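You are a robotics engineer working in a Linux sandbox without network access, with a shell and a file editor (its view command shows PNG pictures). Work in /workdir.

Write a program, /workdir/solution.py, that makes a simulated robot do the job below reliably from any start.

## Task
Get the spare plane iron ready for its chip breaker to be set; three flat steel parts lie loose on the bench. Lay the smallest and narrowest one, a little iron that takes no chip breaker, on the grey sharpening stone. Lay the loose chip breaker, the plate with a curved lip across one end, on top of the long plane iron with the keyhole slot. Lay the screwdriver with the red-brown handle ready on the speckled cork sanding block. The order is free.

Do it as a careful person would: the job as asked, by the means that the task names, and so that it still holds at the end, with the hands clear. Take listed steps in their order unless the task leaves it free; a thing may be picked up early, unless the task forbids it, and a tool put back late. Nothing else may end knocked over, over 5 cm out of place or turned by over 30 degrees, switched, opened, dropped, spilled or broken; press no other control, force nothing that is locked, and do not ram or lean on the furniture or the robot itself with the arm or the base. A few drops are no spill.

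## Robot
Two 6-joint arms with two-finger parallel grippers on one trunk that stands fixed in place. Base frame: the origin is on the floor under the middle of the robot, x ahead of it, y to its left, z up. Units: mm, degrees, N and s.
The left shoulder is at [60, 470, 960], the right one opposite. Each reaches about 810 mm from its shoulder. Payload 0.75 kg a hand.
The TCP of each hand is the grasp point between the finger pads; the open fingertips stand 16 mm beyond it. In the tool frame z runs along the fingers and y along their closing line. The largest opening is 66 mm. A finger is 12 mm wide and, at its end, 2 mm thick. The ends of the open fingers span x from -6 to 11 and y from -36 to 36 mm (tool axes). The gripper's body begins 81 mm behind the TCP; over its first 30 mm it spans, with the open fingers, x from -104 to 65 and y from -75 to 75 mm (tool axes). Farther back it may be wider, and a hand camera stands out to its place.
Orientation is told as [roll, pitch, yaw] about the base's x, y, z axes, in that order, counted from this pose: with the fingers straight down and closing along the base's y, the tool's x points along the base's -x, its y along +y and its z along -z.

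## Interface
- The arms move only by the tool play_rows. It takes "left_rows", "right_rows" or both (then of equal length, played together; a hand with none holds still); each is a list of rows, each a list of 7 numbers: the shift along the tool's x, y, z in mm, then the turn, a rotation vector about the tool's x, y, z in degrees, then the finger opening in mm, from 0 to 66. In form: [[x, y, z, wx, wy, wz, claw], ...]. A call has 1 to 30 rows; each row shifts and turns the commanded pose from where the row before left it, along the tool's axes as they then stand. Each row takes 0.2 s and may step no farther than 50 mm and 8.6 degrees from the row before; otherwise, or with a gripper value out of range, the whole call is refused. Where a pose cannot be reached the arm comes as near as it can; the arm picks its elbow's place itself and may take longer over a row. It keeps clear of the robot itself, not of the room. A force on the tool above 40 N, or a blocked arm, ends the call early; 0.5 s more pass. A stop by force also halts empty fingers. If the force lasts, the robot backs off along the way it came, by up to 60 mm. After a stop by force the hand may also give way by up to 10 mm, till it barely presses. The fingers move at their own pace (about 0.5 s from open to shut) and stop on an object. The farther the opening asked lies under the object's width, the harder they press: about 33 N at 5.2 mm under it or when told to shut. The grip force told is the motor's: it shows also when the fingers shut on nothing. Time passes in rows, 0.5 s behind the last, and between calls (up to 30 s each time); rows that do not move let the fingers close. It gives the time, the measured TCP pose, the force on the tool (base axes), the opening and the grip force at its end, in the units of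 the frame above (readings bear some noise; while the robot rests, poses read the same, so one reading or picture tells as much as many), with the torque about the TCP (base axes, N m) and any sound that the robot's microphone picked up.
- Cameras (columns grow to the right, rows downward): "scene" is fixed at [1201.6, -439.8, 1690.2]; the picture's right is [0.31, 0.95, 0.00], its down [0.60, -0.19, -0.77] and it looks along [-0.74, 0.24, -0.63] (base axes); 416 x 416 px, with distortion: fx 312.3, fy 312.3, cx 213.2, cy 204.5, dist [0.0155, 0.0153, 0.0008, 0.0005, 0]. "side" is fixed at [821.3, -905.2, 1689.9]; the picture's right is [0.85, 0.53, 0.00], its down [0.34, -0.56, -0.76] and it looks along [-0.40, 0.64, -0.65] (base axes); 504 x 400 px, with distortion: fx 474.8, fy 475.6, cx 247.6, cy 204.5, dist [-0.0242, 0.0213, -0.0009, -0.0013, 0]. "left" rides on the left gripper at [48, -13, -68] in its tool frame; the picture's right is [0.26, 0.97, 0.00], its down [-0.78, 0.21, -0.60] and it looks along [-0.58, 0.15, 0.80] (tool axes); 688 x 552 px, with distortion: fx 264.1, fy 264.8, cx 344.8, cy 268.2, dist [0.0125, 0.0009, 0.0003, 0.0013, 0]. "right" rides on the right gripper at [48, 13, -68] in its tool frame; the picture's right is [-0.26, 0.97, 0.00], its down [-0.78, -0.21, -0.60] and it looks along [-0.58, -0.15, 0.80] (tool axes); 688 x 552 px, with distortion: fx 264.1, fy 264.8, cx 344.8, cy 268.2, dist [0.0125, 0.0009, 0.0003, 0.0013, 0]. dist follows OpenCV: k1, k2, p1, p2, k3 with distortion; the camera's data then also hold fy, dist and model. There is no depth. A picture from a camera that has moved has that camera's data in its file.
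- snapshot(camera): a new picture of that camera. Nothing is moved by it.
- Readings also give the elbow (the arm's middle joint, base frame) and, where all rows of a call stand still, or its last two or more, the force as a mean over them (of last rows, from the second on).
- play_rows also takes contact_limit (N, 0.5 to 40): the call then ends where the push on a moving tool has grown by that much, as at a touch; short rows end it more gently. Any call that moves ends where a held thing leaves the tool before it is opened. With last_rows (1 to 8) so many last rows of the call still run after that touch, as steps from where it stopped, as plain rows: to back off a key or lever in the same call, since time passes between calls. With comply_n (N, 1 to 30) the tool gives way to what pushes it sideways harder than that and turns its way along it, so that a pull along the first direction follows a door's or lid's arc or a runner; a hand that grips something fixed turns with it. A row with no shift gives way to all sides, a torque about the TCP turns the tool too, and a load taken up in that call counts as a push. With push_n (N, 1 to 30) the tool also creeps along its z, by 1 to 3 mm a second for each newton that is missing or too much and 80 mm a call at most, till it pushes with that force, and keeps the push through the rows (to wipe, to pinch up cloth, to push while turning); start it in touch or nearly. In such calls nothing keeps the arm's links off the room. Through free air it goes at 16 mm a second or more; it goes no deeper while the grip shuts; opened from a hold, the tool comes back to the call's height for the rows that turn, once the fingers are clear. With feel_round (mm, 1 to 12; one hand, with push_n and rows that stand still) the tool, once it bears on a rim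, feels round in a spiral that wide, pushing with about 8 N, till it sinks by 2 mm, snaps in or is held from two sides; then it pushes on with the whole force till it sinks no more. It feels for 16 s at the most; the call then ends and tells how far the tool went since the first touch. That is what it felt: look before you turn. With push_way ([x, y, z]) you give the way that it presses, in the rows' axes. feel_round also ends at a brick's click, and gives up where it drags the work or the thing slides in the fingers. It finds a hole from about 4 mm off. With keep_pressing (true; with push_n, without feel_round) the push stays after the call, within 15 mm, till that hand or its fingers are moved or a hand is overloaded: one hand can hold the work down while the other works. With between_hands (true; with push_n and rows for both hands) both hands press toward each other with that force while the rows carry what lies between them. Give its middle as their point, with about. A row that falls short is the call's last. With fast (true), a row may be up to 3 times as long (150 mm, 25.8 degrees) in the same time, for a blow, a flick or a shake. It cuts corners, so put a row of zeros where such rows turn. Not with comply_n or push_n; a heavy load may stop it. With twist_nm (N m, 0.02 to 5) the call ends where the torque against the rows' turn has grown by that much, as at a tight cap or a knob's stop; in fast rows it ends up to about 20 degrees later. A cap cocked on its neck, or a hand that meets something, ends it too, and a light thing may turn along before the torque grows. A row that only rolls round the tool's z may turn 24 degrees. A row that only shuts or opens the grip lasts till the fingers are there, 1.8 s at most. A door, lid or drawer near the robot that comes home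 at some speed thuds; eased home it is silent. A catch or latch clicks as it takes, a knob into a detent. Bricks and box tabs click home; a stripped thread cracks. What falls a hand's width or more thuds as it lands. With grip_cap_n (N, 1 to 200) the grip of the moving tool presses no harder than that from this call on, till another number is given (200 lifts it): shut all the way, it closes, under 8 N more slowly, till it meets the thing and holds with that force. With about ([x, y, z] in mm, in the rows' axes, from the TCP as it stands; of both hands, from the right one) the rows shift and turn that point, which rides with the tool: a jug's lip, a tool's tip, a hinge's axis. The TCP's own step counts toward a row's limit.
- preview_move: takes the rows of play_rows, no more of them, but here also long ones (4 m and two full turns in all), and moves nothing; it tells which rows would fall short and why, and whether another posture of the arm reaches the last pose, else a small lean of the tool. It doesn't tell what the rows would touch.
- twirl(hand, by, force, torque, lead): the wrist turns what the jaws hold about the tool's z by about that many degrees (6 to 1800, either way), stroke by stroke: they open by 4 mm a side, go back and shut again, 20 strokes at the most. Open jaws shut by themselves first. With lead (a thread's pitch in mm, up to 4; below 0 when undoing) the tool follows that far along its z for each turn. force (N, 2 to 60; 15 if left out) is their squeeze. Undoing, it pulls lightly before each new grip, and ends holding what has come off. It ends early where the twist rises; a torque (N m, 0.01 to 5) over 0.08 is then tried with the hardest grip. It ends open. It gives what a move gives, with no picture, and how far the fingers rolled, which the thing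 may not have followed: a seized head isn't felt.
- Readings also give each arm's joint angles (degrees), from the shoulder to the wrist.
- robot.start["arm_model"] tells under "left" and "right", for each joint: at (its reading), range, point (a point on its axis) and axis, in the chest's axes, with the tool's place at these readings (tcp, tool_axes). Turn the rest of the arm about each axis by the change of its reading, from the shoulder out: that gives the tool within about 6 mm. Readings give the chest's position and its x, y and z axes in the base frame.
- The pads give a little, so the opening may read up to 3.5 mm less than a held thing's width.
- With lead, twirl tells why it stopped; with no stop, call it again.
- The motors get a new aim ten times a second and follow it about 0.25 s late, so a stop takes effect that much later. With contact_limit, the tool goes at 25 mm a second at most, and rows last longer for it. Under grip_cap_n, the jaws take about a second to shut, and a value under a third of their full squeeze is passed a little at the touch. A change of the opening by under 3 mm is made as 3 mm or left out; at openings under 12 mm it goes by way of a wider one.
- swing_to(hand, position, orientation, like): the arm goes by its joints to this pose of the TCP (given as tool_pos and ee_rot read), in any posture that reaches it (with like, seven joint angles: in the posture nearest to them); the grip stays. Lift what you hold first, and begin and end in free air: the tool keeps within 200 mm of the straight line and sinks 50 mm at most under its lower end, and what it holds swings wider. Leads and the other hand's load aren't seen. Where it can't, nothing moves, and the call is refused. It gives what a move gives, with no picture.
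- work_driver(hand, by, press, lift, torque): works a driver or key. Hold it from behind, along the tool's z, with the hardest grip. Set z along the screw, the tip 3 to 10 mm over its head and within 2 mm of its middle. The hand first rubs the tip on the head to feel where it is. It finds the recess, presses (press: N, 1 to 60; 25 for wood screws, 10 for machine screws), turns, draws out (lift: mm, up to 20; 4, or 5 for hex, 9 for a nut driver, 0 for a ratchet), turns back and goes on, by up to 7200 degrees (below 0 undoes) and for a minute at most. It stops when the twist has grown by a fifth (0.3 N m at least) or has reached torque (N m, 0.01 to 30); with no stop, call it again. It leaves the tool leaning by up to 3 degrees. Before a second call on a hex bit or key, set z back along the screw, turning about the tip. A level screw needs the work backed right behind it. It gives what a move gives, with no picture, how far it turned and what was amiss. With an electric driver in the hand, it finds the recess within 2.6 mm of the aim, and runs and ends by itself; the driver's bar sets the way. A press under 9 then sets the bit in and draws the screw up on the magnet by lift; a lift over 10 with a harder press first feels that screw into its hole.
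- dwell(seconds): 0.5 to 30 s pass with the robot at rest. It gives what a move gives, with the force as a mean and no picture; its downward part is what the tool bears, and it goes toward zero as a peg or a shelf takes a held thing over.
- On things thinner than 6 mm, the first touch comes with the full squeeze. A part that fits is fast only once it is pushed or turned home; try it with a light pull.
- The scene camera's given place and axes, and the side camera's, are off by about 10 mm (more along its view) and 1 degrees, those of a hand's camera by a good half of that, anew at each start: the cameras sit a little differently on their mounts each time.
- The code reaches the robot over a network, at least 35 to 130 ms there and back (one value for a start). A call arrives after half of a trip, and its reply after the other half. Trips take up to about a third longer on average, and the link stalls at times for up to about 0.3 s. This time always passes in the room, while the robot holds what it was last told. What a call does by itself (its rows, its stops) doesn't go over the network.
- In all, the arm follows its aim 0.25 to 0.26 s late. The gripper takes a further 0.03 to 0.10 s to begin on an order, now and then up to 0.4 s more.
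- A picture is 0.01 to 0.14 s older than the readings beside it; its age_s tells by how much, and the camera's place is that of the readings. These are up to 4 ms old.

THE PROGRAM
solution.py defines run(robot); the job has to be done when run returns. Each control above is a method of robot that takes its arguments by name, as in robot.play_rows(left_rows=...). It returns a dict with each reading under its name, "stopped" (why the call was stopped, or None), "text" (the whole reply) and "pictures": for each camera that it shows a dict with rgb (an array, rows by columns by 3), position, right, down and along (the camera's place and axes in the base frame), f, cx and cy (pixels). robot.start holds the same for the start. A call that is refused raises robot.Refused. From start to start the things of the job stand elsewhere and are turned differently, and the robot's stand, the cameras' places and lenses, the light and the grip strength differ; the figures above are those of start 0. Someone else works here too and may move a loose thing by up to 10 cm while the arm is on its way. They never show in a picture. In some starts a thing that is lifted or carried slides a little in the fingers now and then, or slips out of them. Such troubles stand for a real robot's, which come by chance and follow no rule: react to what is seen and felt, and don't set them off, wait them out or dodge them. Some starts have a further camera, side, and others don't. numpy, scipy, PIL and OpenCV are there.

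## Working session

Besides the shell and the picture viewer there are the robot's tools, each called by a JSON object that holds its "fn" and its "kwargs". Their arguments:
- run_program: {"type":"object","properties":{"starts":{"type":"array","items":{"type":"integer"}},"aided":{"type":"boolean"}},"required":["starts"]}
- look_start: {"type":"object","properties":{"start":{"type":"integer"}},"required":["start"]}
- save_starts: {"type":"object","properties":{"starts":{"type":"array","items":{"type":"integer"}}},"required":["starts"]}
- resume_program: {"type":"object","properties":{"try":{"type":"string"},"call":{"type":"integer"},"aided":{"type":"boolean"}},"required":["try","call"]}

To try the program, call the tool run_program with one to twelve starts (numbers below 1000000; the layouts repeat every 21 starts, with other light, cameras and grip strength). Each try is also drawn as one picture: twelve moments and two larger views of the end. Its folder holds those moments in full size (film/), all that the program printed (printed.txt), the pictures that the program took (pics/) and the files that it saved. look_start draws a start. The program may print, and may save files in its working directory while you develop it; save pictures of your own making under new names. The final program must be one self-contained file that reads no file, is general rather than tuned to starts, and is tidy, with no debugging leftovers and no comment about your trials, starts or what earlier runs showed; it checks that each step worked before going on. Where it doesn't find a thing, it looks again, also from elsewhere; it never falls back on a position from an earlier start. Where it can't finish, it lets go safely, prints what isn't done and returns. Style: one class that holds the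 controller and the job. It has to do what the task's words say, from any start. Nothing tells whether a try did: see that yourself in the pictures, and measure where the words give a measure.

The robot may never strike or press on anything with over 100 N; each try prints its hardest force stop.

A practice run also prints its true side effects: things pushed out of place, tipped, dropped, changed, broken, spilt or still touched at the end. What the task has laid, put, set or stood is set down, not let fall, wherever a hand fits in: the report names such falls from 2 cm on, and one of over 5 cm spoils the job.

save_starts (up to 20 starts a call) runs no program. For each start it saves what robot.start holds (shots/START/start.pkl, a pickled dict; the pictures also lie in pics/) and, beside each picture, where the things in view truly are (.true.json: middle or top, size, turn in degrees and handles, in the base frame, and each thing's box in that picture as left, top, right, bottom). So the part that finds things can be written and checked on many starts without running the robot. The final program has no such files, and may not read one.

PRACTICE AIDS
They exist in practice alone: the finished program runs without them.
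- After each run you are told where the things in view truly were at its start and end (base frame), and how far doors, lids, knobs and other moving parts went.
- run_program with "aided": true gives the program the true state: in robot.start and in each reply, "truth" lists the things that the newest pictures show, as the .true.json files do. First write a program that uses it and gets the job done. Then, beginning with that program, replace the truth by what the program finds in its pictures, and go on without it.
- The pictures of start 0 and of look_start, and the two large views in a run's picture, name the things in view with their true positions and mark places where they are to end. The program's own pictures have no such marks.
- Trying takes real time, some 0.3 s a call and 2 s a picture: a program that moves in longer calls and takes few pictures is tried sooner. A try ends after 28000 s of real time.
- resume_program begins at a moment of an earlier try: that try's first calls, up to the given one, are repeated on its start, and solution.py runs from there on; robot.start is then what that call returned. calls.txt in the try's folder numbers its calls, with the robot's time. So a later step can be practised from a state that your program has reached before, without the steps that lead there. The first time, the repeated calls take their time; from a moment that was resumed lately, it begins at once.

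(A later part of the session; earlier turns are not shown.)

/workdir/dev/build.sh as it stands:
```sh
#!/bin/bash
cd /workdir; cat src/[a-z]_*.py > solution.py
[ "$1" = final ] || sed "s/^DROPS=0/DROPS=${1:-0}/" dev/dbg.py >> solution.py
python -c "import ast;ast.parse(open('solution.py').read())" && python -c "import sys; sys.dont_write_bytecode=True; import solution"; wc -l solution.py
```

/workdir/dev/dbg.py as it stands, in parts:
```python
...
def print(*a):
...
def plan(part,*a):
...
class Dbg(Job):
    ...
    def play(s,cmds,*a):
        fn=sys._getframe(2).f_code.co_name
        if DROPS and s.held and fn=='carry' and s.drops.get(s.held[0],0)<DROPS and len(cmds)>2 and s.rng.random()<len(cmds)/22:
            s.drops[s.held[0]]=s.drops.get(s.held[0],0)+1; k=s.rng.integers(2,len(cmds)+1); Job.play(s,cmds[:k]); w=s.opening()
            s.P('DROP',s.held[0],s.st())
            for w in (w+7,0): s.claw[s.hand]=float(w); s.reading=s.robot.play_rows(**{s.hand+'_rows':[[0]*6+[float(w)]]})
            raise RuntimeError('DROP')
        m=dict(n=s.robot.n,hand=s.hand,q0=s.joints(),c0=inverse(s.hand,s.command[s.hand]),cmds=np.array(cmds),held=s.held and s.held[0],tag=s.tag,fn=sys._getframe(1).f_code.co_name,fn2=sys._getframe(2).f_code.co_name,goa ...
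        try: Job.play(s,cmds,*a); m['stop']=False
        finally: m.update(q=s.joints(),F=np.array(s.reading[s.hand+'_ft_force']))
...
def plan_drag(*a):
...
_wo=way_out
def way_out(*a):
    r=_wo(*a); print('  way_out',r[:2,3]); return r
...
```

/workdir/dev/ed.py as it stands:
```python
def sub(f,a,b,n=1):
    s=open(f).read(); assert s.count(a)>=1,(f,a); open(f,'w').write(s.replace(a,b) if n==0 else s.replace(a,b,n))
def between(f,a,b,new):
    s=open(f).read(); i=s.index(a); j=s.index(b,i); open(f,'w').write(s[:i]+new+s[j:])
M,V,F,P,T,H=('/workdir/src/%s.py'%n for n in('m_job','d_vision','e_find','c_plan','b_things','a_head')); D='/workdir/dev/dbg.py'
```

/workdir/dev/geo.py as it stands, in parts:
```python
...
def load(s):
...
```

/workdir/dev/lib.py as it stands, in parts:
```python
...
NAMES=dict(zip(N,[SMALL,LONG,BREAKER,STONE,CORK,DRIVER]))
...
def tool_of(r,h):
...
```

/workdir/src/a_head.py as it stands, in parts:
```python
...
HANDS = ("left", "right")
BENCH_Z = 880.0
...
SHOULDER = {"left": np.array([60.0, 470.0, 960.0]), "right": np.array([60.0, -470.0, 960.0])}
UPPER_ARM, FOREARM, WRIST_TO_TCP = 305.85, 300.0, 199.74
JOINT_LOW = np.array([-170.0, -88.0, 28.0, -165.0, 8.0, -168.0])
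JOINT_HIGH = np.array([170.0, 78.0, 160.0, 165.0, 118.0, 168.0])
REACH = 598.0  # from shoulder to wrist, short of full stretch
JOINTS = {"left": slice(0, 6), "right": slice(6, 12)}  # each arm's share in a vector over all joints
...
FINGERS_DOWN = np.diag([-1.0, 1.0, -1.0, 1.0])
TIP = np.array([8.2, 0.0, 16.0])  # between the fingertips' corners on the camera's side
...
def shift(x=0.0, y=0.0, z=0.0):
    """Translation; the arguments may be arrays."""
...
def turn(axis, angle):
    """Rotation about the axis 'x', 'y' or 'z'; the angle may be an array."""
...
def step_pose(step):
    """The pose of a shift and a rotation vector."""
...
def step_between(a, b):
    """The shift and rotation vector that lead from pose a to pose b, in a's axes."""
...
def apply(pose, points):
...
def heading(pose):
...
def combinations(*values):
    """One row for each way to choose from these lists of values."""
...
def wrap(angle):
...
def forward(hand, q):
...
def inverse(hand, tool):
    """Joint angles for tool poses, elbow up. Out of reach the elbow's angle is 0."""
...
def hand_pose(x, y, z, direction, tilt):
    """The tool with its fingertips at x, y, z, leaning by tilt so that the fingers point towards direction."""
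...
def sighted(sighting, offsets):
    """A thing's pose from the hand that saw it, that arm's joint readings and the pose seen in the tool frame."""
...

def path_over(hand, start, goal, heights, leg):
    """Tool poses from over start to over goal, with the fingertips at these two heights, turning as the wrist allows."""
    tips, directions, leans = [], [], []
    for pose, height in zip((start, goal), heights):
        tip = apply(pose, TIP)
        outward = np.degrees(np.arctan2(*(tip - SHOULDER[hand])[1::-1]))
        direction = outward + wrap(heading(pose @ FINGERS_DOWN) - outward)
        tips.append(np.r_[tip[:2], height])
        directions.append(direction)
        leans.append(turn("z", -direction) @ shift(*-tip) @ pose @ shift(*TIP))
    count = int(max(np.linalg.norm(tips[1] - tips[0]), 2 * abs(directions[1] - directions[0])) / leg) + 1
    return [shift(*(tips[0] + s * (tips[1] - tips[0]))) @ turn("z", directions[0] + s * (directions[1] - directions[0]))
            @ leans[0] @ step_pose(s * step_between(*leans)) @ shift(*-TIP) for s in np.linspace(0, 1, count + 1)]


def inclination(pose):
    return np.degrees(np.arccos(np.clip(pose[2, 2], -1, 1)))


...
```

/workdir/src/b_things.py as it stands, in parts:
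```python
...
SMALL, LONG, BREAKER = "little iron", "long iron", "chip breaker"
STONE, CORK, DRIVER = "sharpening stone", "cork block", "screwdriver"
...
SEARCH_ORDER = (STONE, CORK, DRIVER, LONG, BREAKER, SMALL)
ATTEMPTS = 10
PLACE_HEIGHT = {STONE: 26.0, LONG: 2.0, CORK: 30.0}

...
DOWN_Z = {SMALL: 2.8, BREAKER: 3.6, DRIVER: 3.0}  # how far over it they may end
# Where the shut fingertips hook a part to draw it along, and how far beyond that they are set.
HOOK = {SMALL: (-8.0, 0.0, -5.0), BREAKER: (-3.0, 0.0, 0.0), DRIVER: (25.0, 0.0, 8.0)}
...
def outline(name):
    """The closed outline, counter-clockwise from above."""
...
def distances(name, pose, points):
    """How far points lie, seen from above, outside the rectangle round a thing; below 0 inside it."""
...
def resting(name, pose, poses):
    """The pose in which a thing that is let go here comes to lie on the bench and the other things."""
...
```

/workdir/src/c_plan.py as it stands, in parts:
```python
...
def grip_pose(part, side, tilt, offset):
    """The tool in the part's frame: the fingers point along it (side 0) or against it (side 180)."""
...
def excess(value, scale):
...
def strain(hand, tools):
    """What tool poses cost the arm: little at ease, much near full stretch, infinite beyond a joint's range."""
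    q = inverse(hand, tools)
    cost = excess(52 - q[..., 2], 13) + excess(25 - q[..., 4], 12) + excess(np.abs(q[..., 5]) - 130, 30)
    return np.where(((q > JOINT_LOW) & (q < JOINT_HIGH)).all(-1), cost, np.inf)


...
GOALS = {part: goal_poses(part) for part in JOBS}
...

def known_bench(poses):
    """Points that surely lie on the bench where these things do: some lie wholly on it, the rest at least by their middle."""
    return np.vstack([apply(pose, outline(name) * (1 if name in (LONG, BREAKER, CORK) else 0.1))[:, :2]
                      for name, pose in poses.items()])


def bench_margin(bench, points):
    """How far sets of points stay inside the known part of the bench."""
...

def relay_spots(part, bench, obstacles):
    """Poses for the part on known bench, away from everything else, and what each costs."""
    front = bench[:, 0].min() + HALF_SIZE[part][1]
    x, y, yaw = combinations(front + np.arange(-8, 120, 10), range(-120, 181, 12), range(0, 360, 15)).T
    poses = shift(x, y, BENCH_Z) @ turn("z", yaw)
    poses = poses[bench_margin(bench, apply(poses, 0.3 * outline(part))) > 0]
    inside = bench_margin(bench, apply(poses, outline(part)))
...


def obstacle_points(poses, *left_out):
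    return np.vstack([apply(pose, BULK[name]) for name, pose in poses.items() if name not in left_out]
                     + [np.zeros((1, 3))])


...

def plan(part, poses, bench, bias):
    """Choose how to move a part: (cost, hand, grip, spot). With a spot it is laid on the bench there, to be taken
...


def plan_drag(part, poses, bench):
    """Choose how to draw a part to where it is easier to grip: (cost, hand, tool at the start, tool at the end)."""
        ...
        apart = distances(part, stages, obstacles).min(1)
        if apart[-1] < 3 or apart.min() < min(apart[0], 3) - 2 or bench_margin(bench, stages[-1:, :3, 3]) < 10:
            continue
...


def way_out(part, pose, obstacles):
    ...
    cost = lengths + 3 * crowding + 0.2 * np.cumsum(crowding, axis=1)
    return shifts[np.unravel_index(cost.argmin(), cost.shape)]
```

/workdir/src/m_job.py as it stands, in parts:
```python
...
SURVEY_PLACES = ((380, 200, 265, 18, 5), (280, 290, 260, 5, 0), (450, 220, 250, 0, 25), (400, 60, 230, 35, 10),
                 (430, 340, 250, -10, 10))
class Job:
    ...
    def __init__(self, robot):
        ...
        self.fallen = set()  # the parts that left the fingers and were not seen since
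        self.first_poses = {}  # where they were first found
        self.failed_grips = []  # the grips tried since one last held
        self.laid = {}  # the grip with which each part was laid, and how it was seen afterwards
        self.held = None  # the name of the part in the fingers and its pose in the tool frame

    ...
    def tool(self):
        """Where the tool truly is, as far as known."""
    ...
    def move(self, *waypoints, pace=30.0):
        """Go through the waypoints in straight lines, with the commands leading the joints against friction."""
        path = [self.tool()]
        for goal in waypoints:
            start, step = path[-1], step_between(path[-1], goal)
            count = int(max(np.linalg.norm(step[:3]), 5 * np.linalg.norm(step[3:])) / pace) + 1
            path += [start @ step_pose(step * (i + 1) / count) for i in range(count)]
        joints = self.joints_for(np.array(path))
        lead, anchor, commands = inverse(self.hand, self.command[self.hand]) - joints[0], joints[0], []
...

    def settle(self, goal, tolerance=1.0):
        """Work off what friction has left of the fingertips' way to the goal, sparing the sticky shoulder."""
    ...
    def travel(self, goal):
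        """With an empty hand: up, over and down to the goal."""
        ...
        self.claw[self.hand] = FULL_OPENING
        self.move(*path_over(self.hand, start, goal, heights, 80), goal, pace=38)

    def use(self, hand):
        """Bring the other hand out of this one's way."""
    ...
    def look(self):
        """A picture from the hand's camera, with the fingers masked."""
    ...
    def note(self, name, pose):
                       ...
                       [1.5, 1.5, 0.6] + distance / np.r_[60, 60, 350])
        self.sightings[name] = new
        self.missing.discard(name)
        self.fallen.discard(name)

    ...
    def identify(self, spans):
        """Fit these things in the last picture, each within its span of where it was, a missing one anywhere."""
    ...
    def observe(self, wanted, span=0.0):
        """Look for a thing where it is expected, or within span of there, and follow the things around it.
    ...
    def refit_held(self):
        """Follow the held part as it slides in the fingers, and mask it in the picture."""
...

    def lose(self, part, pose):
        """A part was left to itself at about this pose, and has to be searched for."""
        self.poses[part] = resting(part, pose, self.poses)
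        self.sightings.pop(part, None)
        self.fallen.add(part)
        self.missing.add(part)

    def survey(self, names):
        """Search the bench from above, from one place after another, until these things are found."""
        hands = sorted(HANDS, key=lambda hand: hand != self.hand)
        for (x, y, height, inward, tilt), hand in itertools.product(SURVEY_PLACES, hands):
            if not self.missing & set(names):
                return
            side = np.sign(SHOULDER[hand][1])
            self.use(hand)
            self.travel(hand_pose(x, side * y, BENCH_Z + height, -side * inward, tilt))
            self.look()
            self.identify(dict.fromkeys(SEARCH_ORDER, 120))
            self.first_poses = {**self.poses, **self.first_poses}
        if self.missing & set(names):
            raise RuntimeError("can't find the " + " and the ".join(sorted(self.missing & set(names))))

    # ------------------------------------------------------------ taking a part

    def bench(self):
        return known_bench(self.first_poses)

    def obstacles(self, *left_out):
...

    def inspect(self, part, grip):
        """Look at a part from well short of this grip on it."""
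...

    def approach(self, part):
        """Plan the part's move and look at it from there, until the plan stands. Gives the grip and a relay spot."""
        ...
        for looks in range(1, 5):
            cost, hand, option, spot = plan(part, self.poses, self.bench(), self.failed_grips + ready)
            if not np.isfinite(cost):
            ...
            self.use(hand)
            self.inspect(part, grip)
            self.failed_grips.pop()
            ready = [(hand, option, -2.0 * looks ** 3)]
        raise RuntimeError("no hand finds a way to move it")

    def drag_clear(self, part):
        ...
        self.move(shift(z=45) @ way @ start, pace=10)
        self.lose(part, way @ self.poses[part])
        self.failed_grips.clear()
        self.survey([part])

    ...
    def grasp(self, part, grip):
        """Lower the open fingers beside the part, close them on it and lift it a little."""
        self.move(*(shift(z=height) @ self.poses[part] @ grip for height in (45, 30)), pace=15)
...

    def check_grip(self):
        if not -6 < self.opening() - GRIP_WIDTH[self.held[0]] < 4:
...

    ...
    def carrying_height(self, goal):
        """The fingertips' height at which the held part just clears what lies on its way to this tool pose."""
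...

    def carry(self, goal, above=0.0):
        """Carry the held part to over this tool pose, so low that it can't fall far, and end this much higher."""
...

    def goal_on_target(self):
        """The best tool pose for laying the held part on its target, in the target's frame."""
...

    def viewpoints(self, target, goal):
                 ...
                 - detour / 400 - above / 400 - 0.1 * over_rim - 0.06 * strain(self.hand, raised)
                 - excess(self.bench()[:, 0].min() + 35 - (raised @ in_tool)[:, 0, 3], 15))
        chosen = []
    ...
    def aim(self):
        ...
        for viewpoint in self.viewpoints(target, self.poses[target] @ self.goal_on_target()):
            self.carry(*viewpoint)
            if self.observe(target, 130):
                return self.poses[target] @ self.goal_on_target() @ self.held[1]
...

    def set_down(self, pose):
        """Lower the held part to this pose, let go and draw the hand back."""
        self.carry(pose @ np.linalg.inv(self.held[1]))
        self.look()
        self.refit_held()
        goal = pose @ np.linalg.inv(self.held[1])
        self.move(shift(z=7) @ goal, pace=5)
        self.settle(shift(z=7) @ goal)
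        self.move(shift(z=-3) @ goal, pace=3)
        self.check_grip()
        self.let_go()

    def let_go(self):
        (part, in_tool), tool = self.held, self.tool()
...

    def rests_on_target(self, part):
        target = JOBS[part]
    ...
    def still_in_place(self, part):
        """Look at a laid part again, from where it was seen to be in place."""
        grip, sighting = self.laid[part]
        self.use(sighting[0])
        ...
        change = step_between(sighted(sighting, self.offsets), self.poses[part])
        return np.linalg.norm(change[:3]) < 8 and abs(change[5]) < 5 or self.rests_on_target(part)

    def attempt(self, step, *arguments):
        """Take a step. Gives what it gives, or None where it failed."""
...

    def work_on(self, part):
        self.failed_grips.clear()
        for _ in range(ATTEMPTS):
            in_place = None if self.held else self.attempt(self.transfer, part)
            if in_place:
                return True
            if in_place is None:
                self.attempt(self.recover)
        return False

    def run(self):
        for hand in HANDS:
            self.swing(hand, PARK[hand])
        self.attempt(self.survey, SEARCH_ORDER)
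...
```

View /workdir/tmp/m1.png

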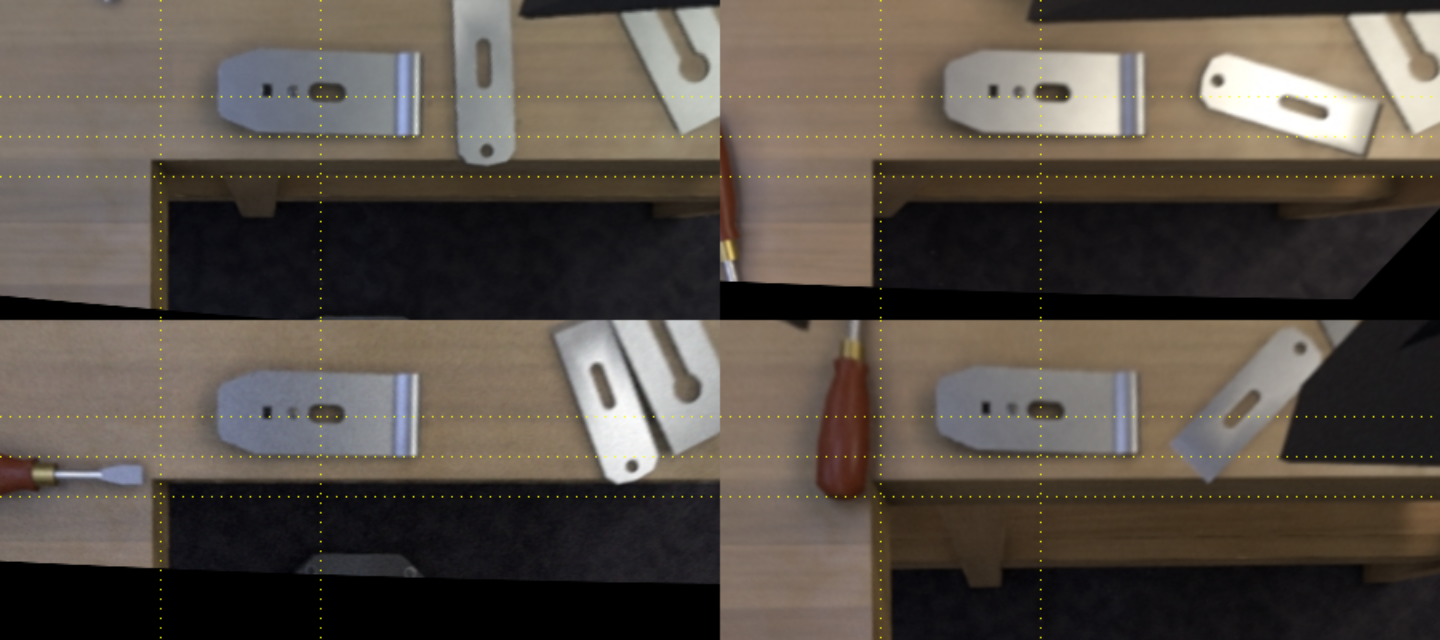

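```bash
cd /workdir; grep "see r" runs/016_start39/dbg.txt | sed 's/ tip.*tw//' | awk 'NR%5==1' | tail -14; sed -n '577,582p' runs/016_start39/dbg.txt; cd dev; cat > t26.py <<'E'
from t13 import *
L=pickle.load(open('../runs/016_start39/log.pkl','rb'))
r=[r for r in L['views'] if r['n']==352][0]
for k,p in r['before'].items(): print(k,p[:3,3],heading(p),inclination(p))
m=[m for m in L['moves'] if m['n']==353][0]; print(m['hand'],m['q0'],m['cmds'][[0,5,-4,-3,-2,-1]])
E
python t26.py; sed -n '354,356p' ../runs/016_start39/calls.txt | cut -c1-300
```

```text
[127 186.4] see r [ 1.8 -0.5  0.8 -4.2 -2.  -5.5] mt 0.97
[146 229.8] see r [ 1.8 -0.4  0.8 -4.  -1.9 -5.7] mt 0.97
[173 291.0] see r [ 1.8 -0.3  0.7 -3.9 -1.8 -5.2] mt 0.97
[199 345.9] see r [ 1.8 -0.3  0.7 -4.  -1.9 -5.3] mt 0.97
[232 415.5] see r [ 1.8 -0.3  0.6 -3.9 -1.9 -5.1] mt 0.97
[259 475.2] see r [ 1.7 -0.3  0.6 -3.9 -1.9 -5.2] mt 0.97
[374 670.6] see r [ 1.7 -0.3  0.6 -3.8 -1.8 -5.2] mt 0.97
[397 724.8] see r [ 1.8 -0.2  0.6 -3.8 -1.9 -5.2] mt 0.97
[430 804.8] see r [ 1.8 -0.2  0.5 -3.8 -1.9 -5.2] mt 0.97
[450 848.1] see r [ 1.8 -0.2  0.6 -3.9 -1.9 -5.5] mt 0.97
[483 930.5] see r [ 1.7 -0.2  0.5 -3.7 -1.9 -5.3] mt 0.97
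[510 997.6] see r [ 1.7 -0.2  0.5 -3.8 -1.8 -5.3] mt 0.97
[529 1042.1] see r [ 1.8 -0.2  0.5 -4.1 -1.8 -5.4] mt 0.97
[549 1085.9] see r [ 1.8 -0.2  0.5 -4.2 -2.  -5.4] mt 0.97
[355 637.9] == survey 
  plan drag inf None
  plan little iron inf left [  0.   5. -30.] None
transfer failed: no hand finds a way to move it
[355 637.9] == recover 
[356 639.2] == survey 
cork block [553.24  74.76 881.73] 41.401854201949455 0.0
screwdriver [574.26  77.18 912.01] -168.8637798040655 0.0
chip breaker [ 482.8  -146.62  889.09] 32.54590364652418 20.157280259693003
little iron [ 655.62 -292.95  888.08] 104.01443497365962 38.86996489071812
sharpening stone [ 540.29 -269.16  880.62] -179.89793513153856 0.0
long iron [ 501.   -139.18  882.65] 30.14016201093967 0.0
right [14.26 -8.19 81.02  1.4  98.1  20.75] [[ 14.46  -8.75  80.95   1.13  97.98  20.82]
 [  5.14  11.13  70.96  18.55  90.95 -16.79]
 [  7.81  62.77  16.88  27.47 130.68 -70.23]
 [  8.79  64.27  16.88  25.08 133.04 -75.98]
 [  9.78  65.78  16.88  22.16 135.17 -82.1 ]
 [  9.78  65.93  16.88  22.12 134.55 -82.17]]
354 637.9 s play_rows
355 639.2 s play_rows
356 640.4 s play_rows
```

```bash
cd /workdir; grep -n "little ir q.* at \[ 6[0-9][0-9]" -B4 runs/016_start39/dbg.txt | cut -c1-150 | head; cd dev; cat > t27.py <<'E'
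# all large jumps / tilted fits versus truth
from lib import *
import sys
for f in sorted(glob.glob('/workdir/runs/0*_start*/log.pkl')):
    run=f.split('/')[3]
    if run[:3]<sys.argv[1] or run[:3] in ('013','014'): continue
    L=pickle.load(open(f,'rb'))
    for r in L['views']:
        if not r['truth']: continue
        T={NAMES[t['name']]:t for t in r['truth'] if t['name'] in NAMES}
        for n,p in r['found'].items():
            c=apply(p,[0,0,{SMALL:1,LONG:1,BREAKER:8,STONE:13,CORK:15,DRIVER:10}[n]]); d=np.linalg.norm(p[:3,3]-r['view']['camera'][:3,3])
            if n not in T: print(run,r['n'],r['hand'][0],r['tag'][:14],n,'not in view q%.2f d%d inc%d'%(r['q'].get(n,0),d,inclination(p))); continue
            e=np.linalg.norm(c-T[n]['centre'])
            if e>22+0.08*d: print(run,r['n'],r['hand'][0],r['tag'][:14],n,'err %d q%.2f d%d inc%d'%(e,r['q'].get(n,0),d,inclination(p)))
E
python t27.py 011 > ../tmp/o.txt; wc -l ../tmp/o.txt; awk '{k=$1 $4 $5 $6; if(c[k]++<3) print}' ../tmp/o.txt | head -60
```

```text
467-        long iron q1.00 at [ 501.8 -137.3  880.7   29.8] d [-0.6  1.3  2.1 -0.3] lean [-0.6  0.1]
468-[274 509.0] see l tip [ 382.3   83.1 1109.5] dir -35 F [-15.7  18.9 -15.1] w 64.8 tw [-0.6 -0.1 -0.3  2.5  0.7 -1.2] mt 0.89
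469-        cork bloc q0.96 at [556.   74.  877.7  43.1] d [-0.4  0.6  0.3  0.2] lean [-0.  -0.2]
470-        (chip brea q0.71)
471:        little ir q0.88 at [ 655.3 -295.2  890.8  103.8] d [114.9 -29.1 -13.2 103.5] lean [0. 0.]
--
815-[471 901.6] see l tip [ 383.1   82.7 1110.7] dir -35 F [-15.4  19.6 -14. ] w 66.0 tw [-0.7 -0.1 -0.5  2.5  1.  -1.6] mt 0.89
816-        cork bloc q0.79 at [555.9  74.5 878.7  41.7] d [0.9 4.3 3.8 0.3] lean [0. 0.]
817-        screwdriv q0.85 at [ 585.4   75.5  894.7 -168.7] d [-0.8  7.2 -5.4  0.5] lean [-0.   0.6]
818-        (chip brea q0.70)
56 ../tmp/o.txt
011_start11 7 r survey  little iron err 95 q0.78 d429 inc0
011_start11 18 l grasp little i sharpening stone err 43 q0.78 d258 inc1
011_start11 60 r aim  sharpening stone err 43 q0.91 d214 inc0
012_start21 173 r survey  little iron err 67 q0.88 d361 inc0
012_start21 212 r survey  little iron err 52 q0.88 d364 inc0
012_start21 237 r survey  little iron err 52 q0.88 d365 inc0
012_start22 164 r survey  little iron err 55 q0.88 d367 inc0
012_start22 223 r survey  little iron err 56 q0.88 d366 inc0
012_start22 228 r survey  little iron err 56 q0.88 d368 inc0
012_start30 128 l inspect chip b chip breaker err 154 q0.85 d248 inc1
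016_start39 122 r survey  chip breaker err 894 q0.87 d438 inc0
016_start39 133 r survey  chip breaker err 892 q0.87 d428 inc17
016_start39 144 r survey  chip breaker err 891 q0.87 d424 inc18
016_start39 274 l survey  little iron err 121 q0.88 d586 inc38
016_start39 471 l survey  little iron err 123 q0.89 d586 inc38
016_start41 70 l survey  screwdriver err 65 q0.79 d479 inc0
016_start41 168 l survey  screwdriver err 67 q0.80 d481 inc0
016_start41 556 l survey  little iron err 892 q0.83 d369 inc0
016_start41 579 l survey  little iron err 891 q0.86 d368 inc0
016_start41 581 l inspect little little iron err 888 q0.70 d153 inc0
016_start41 590 l inspect little little iron err 881 q0.71 d148 inc0
016_start41 616 l survey  little iron err 881 q0.82 d378 inc0
016_start41 618 l inspect little little iron err 877 q0.72 d156 inc0
016_start50 149 l survey  long iron err 134 q0.89 d522 inc0
```

```bash
cd /workdir/dev; cat > t26.py <<'E'
from t13 import *
s=pickle.load(open('../shots/0/start.pkl','rb')); print(inverse('left',tool_of(s,'left')),s['left_joint angles'])
L=pickle.load(open('../runs/016_start41/log.pkl','rb'))
r=[r for r in L['views'] if r['n']==243][0]
P=r['before'][LONG]
for g in (grip_pose(BREAKER,0,35,10),np.linalg.inv(r['held2'][1])):
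    print(inverse('left',P@GOALS[BREAKER][0]@g))
Q=np.array([m['cmds'][-1] for run in ('016_start41','016_start53','016_start54','016_start51','015_start24') for m in pickle.load(open('../runs/%s/log.pkl'%run,'rb'))['moves'] if len(m['cmds'])]); print(Q.min(0),Q.max(0))
E
python t26.py
```

```text
[-51.35  25.47  60.55   0.    94.62 -51.25] [51.3, 14.2, 0.0, 71.7, 0.0, 94.6, 51.2]
[[-57.5   64.86  29.32  32.67  71.46 -69.84]
 [-40.7   81.35   0.   -28.96 120.96 123.43]]
[[-57.44  65.16  27.73  31.34  73.05 -68.42]
 [-40.72  80.92   0.   -28.03 120.58 124.03]]
[ -61.27   -9.41   16.7   -50.88   22.55 -137.89] [ 69.42  67.39 108.51  51.18 119.49 136.18]
```

```bash
cd /workdir; cp -r src tmp/src_before_fast; cat > tmp/e6.py <<'E'
import sys; sys.path.insert(0,'/workdir/dev')
from ed import *
sub(H,'JOINT_LOW = np.array([-170.0, -88.0, 28.0,','JOINT_LOW = np.array([-170.0, -88.0, 20.0,')
sub(H,'165.0, 118.0, 168.0])','165.0, 121.0, 168.0])')
between(H,'def path_over(','def inclination(','''def line(start, goal, pace):
    """The poses that follow start on the straight way to goal, at most pace mm or a fifth of that in degrees apart."""
    step = step_between(start, goal)
    count = int(max(np.linalg.norm(step[:3]), 5 * np.linalg.norm(step[3:])) / pace + 0.99)
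    return [start @ step_pose(step * (i + 1) / count) for i in range(count)]


def path_over(hand, start, goal, heights, pace):
    """Tool poses from over start to over goal, the fingertips at these two heights, turning as the wrist allows."""
    places, leans = [], []
    for pose, height in zip((start, goal), heights):
        tip = apply(pose, TIP)
        outward = np.degrees(np.arctan2(*(tip - SHOULDER[hand])[1::-1]))
        direction = outward + wrap(heading(pose @ FINGERS_DOWN) - outward)
        places.append([*tip[:2], height, direction])
        leans.append(turn("z", -direction) @ shift(*-tip) @ pose @ shift(*TIP))
    way, leaning = np.subtract(places[1], places[0]), step_between(*leans)
    count = int(max(np.linalg.norm(way[:3]), 5 * np.hypot(way[3], np.linalg.norm(leaning))) / (0.9 * pace)) + 1
    return [shift(x, y, z) @ turn("z", direction) @ leans[0] @ step_pose(leaning * i / count) @ shift(*-TIP)
            for i, (x, y, z, direction) in enumerate(np.linspace(*places, count + 1))]


''')
sub(P,'''    q = inverse(hand, tools)
    cost = excess(52 - q[..., 2], 13) + excess(25 - q[..., 4], 12) + excess(np.abs(q[..., 5]) - 130, 30)
''','''    q = inverse(hand, tools)
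    cost = (excess(52 - q[..., 2], 13) + excess(25 - q[..., 4], 12) + excess(np.abs(q[..., 5]) - 130, 30)
            + excess(9 - np.minimum(q - JOINT_LOW, JOINT_HIGH - q), 3).sum(-1))
''')
between(P,'def known_bench(','def obstacle_points(','''def relay_spots(part, front, obstacles):
    """Poses for the part on the bench between the arms, away from everything else, and what each costs."""
    x, y, yaw = combinations(front + np.arange(EDGE_MARGIN, 145, 10), range(-120, 181, 12), range(0, 360, 15)).T
    poses = shift(x, y, BENCH_Z) @ turn("z", yaw)
    inside = apply(poses, outline(part))[..., 0].min(1) - front
    apart = np.array([distances(part, pose, obstacles).min() for pose in poses])
    usable = (apart > 8) & (inside > -20)
    return poses[usable], (excess(25 - apart, 8) + excess(15 - inside, 12))[usable]


''')
sub(P,'def plan(part, poses, bench, bias):','def plan(part, poses, front, bias):')
sub(P,'relay_spots(part, bench, obstacles)','relay_spots(part, front, obstacles)')
sub(P,'def plan_drag(part, poses, bench):','def plan_drag(part, poses, front):')
sub(P,'or bench_margin(bench, stages[-1:, :3, 3]) < 10:','or stages[-1, 0, 3] < front + EDGE_MARGIN:')
between(P,'def way_out(','    return shifts[','''def way_out(part, pose, front, obstacles):
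    """The shortest level shift that draws a part clear of what lies on or against it, but not to the bench's edge."""
    angles, lengths = np.radians(np.arange(0, 360, 30))[:, None], np.arange(0, 81, 5)
    shifts = shift(lengths * np.cos(angles), lengths * np.sin(angles))
    apart = distances(part, shifts @ pose, obstacles[np.linalg.norm(obstacles - pose[:3, 3], axis=1) < 160])
    crowding = np.maximum(4 - apart, 0).sum(-1)
    outward = min(front + EDGE_MARGIN - pose[0, 3], 0) - shifts[..., 0, 3]
    cost = lengths + 3 * crowding + 0.2 * np.cumsum(crowding, axis=1) + excess(outward, 2)
''')
sub(T,'''ATTEMPTS = 10
''','''ATTEMPTS, PATIENCE = 25, 6  # tries for a part in all, and in a row without getting it off its place
EDGE_MARGIN = 25.0  # how far a part's middle is kept from where the bench may end
''')
sub(T,'''# Where the shut''','''PLACE_TOLERANCE = {SMALL: 4.0, BREAKER: 2.0, DRIVER: 4.0}
# Where the shut''')
sub(M,'''        self.first_poses = {}  # where they were first found
''','''        self.first_sightings = {}
''')
sub(M,'''        self.failed_grips = []  # the grips tried since one last held
        self.laid = {}  # the grip with which each part was laid, and how it was seen afterwards
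''','''        self.moved = set()  # the parts that a hand has moved
        self.setbacks = 0  # the failed tries on a part as it lies now
        self.failed_grips = []  # and the grips that they had
        self.laid = {}  # how each part was seen on its target
''')
sub(M,'''        for goal in waypoints:
            start, step = path[-1], step_between(path[-1], goal)
            count = int(max(np.linalg.norm(step[:3]), 5 * np.linalg.norm(step[3:])) / pace) + 1
            path += [start @ step_pose(step * (i + 1) / count) for i in range(count)]
''','''        for goal in waypoints:
            path += line(path[-1], goal, pace)
''')
sub(M,'path_over(self.hand, start, goal, heights, 80)','path_over(self.hand, start, goal, heights, 38)')
sub(M,'''        self.sightings[name] = new
''','''        self.sightings[name] = new
        self.first_sightings.setdefault(name, new)
''')
between(M,'    def lose(self','    # ------------------------------------------------------------ taking','''    def survey(self, names):
        """Search the bench from one place after another, until these things are found. After setbacks the search
        begins at other places."""
        places = np.roll(SURVEY_PLACES, min(1 - self.setbacks, 0), axis=0)
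        hands = sorted(HANDS, key=lambda hand: hand != self.hand)
        for (x, y, height, inward, tilt), hand in itertools.product(places, hands):
            if not self.missing & set(names):
                return
            side = np.sign(SHOULDER[hand][1])
            self.use(hand)
            self.travel(hand_pose(x, side * y, BENCH_Z + height, -side * inward, tilt))
            self.look()
            self.identify({name: 120 * (name in self.missing) for name in SEARCH_ORDER})
        if self.missing & set(names):
            raise RuntimeError("can't find the " + " and the ".join(sorted(self.missing & set(names))))

''')
sub(M,'''    def bench(self):
        return known_bench(self.first_poses)
''','''    def front(self):
        """How near to the robot the bench surely comes between the arms, judged by what lay on it at first."""
        return min((apply(sighted(seen, self.offsets), outline(name) * (name in (LONG, BREAKER)))[:, 0].min()
                    for name, seen in self.first_sightings.items() if name != DRIVER))
''')
s=open(M).read().replace('self.bench()[:, 0].min()','self.front()').replace('self.bench()','self.front()'); open(M,'w').write(s)
sub(M,'''        self.lose(part, way @ self.poses[part])
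        self.failed_grips.clear()
''','''        self.lose(part, way @ self.poses[part])
''')
between(M,'''        self.failed_grips.clear()
        tool, out''','    def check_grip','''        if part == SMALL and part not in self.moved:  # it may lie with an edge under the long iron
            raised = shift(z=2) @ self.tool()
            out = way_out(part, self.poses[part], self.front(), self.obstacles(part))
            if out[:2, 3].any():
                self.move(raised, out @ raised, pace=5)
        self.look()
        self.refit_held()

''')
sub(M,'close them on it and lift it a little.','close them on it and see how it sits.')
between(M,'    def carry(self','    def goal_on_target','''    def way_to(self, goal, above=0.0):
        """Tool poses that lift the held part gently and bring it to over this tool pose, and this much higher.
        On the way it stays over the bench, and so low that it can't fall far."""
        start, height = self.tool(), self.carrying_height(goal)
        rise = max(height - apply(start, TIP)[2], 0)
        inward = max(self.front() + EDGE_MARGIN - (start @ self.held[1])[0, 3], 0)
        heights = [apply(start, TIP)[2] + rise, height + above]
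        return [*line(start, shift(z=min(rise, 10)) @ start, 5), shift(z=rise) @ start,
                *path_over(self.hand, shift(x=inward) @ start, goal, heights, 30)]

''')
sub(M,'''            self.carry(*viewpoint)
''','''            self.move(*self.way_to(*viewpoint))
            self.check_grip()
''')
between(M,'    def set_down(self','    def let_go(','''    def set_down(self, pose):
        """Carry the held part to this pose, let go and draw the hand back."""
        goal = pose @ np.linalg.inv(self.held[1])
        way = self.way_to(goal)
        self.move(*way, *line(way[-1], shift(z=7) @ goal, 8))
        self.settle(shift(z=7) @ goal, PLACE_TOLERANCE[self.held[0]])
        self.move(shift(z=-3) @ goal, pace=3.5)
        self.check_grip()
        self.let_go()

''')
sub(M,'''    def rests_on_target(''','''    def lose(self, part, pose):
        """A part was left to itself at about this pose, and has to be searched for."""
        self.poses[part] = resting(part, pose, self.poses)
        self.sightings.pop(part, None)
        self.fallen.add(part)
        self.missing.add(part)
        self.lies_anew(part)

    def lies_anew(self, part):
        self.moved.add(part)
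        self.setbacks, self.failed_grips = 0, []

    def rests_on_target(''')
sub(M,'''@ spot)
            self.inspect(part, grip)
        self.laid[part] = grip, self.sightings[part]
''','''@ spot)
            self.lies_anew(part)
            self.inspect(part, grip)
        self.laid[part] = self.sightings[part]
''')
between(M,'    def inspect(self','    def approach(','''    def look_from(self, tool, part):
        self.travel(tool)
        if not self.observe(part, 130):
            self.missing.add(part)
            raise RuntimeError("it isn't where it was")

    def inspect(self, part, grip):
        """Look at a part from well short of this grip on it."""
        self.look_from(shift(z=15) @ self.poses[part] @ grip @ shift(z=-60), part)

''')
between(M,'''        grip, sighting = self.laid[part]''','''        return np.linalg.norm(change''','''        hand, q, _ = self.laid[part]
        self.use(hand)
        self.look_from(forward(hand, q + self.offsets[JOINTS[hand]]), part)
        change = step_between(sighted(self.laid[part], self.offsets), self.poses[part])
''')
between(M,'    def work_on(','    def run(self','''    def work_on(self, part):
        """Try a part until it is in place. Tells whether it is."""
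        self.setbacks, self.failed_grips = 0, []
        for _ in range(ATTEMPTS):
            in_place = None if self.held else self.attempt(self.transfer, part)
            if in_place is None:
                self.setbacks += 1
                self.attempt(self.recover)
            if in_place or self.setbacks == PATIENCE:
                return bool(in_place)
        return False

''')
sub(D,"fn=='carry'","fn in('aim','set_down') and len(cmds)>5")
sub(D,"len(cmds)/22","len(cmds)/30")
sub(D,"k=s.rng.integers(2,len(cmds)+1)","k=s.rng.integers(3,len(cmds)+1)")
E
python tmp/e6.py; dev/build.sh 0; grep -n "bench\b" src/*.py | grep -v '"""\|#' | head; sed -n '/def drag_clear/,/def finger_room/p' src/m_job.py
```

```text
1442 solution.py
src/a_head.py:183:def lies_on_bench(pose):
src/e_find.py:115:        fit = refine(view, name, pose, slack, tilt if inclination(pose) < 1 else 8.0, lies_on_bench(pose))
src/e_find.py:148:    return best[0] if best[1] > (FAIR_FIT if lies_on_bench(expected) else FAINT_FIT) else None
src/m_job.py:172:        if name not in {DRIVER} | self.fallen and lies_on_bench(self.poses.get(name, shift(z=BENCH_Z))):
    def drag_clear(self, part):
        """Where a part is hard to grip as it lies, hook it with the shut fingertips and draw it to a better place."""
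        as_it_lies = min(costs.min() for costs in pick_costs(part, self.poses[part], self.obstacles(part)).values())
        as_it_lies += 8 * len(self.failed_grips)
        if as_it_lies < 25 or self.rests_on_target(part):
            return
        cost, hand, start, end = plan_drag(part, self.poses, self.front())
        if cost + 10 >= as_it_lies:
            return
        hook, way = np.linalg.inv(self.poses[part]) @ start, end @ np.linalg.inv(start)
        self.use(hand)
        self.inspect(part, hook)
        self.claw[hand] = 0.0
        self.move(*(shift(z=height) @ self.poses[part] @ hook for height in (45, 22)), pace=10)
        self.align(part, shift(z=22) @ hook, 2.0)
        start = self.poses[part] @ hook
        self.move(start, pace=4)
        self.move(start, way @ start, pace=5)
        self.move(shift(z=45) @ way @ start, pace=10)
        self.lose(part, way @ self.poses[part])
        self.survey([part])

    def finger_room(self, part, tool, *left_out):
```

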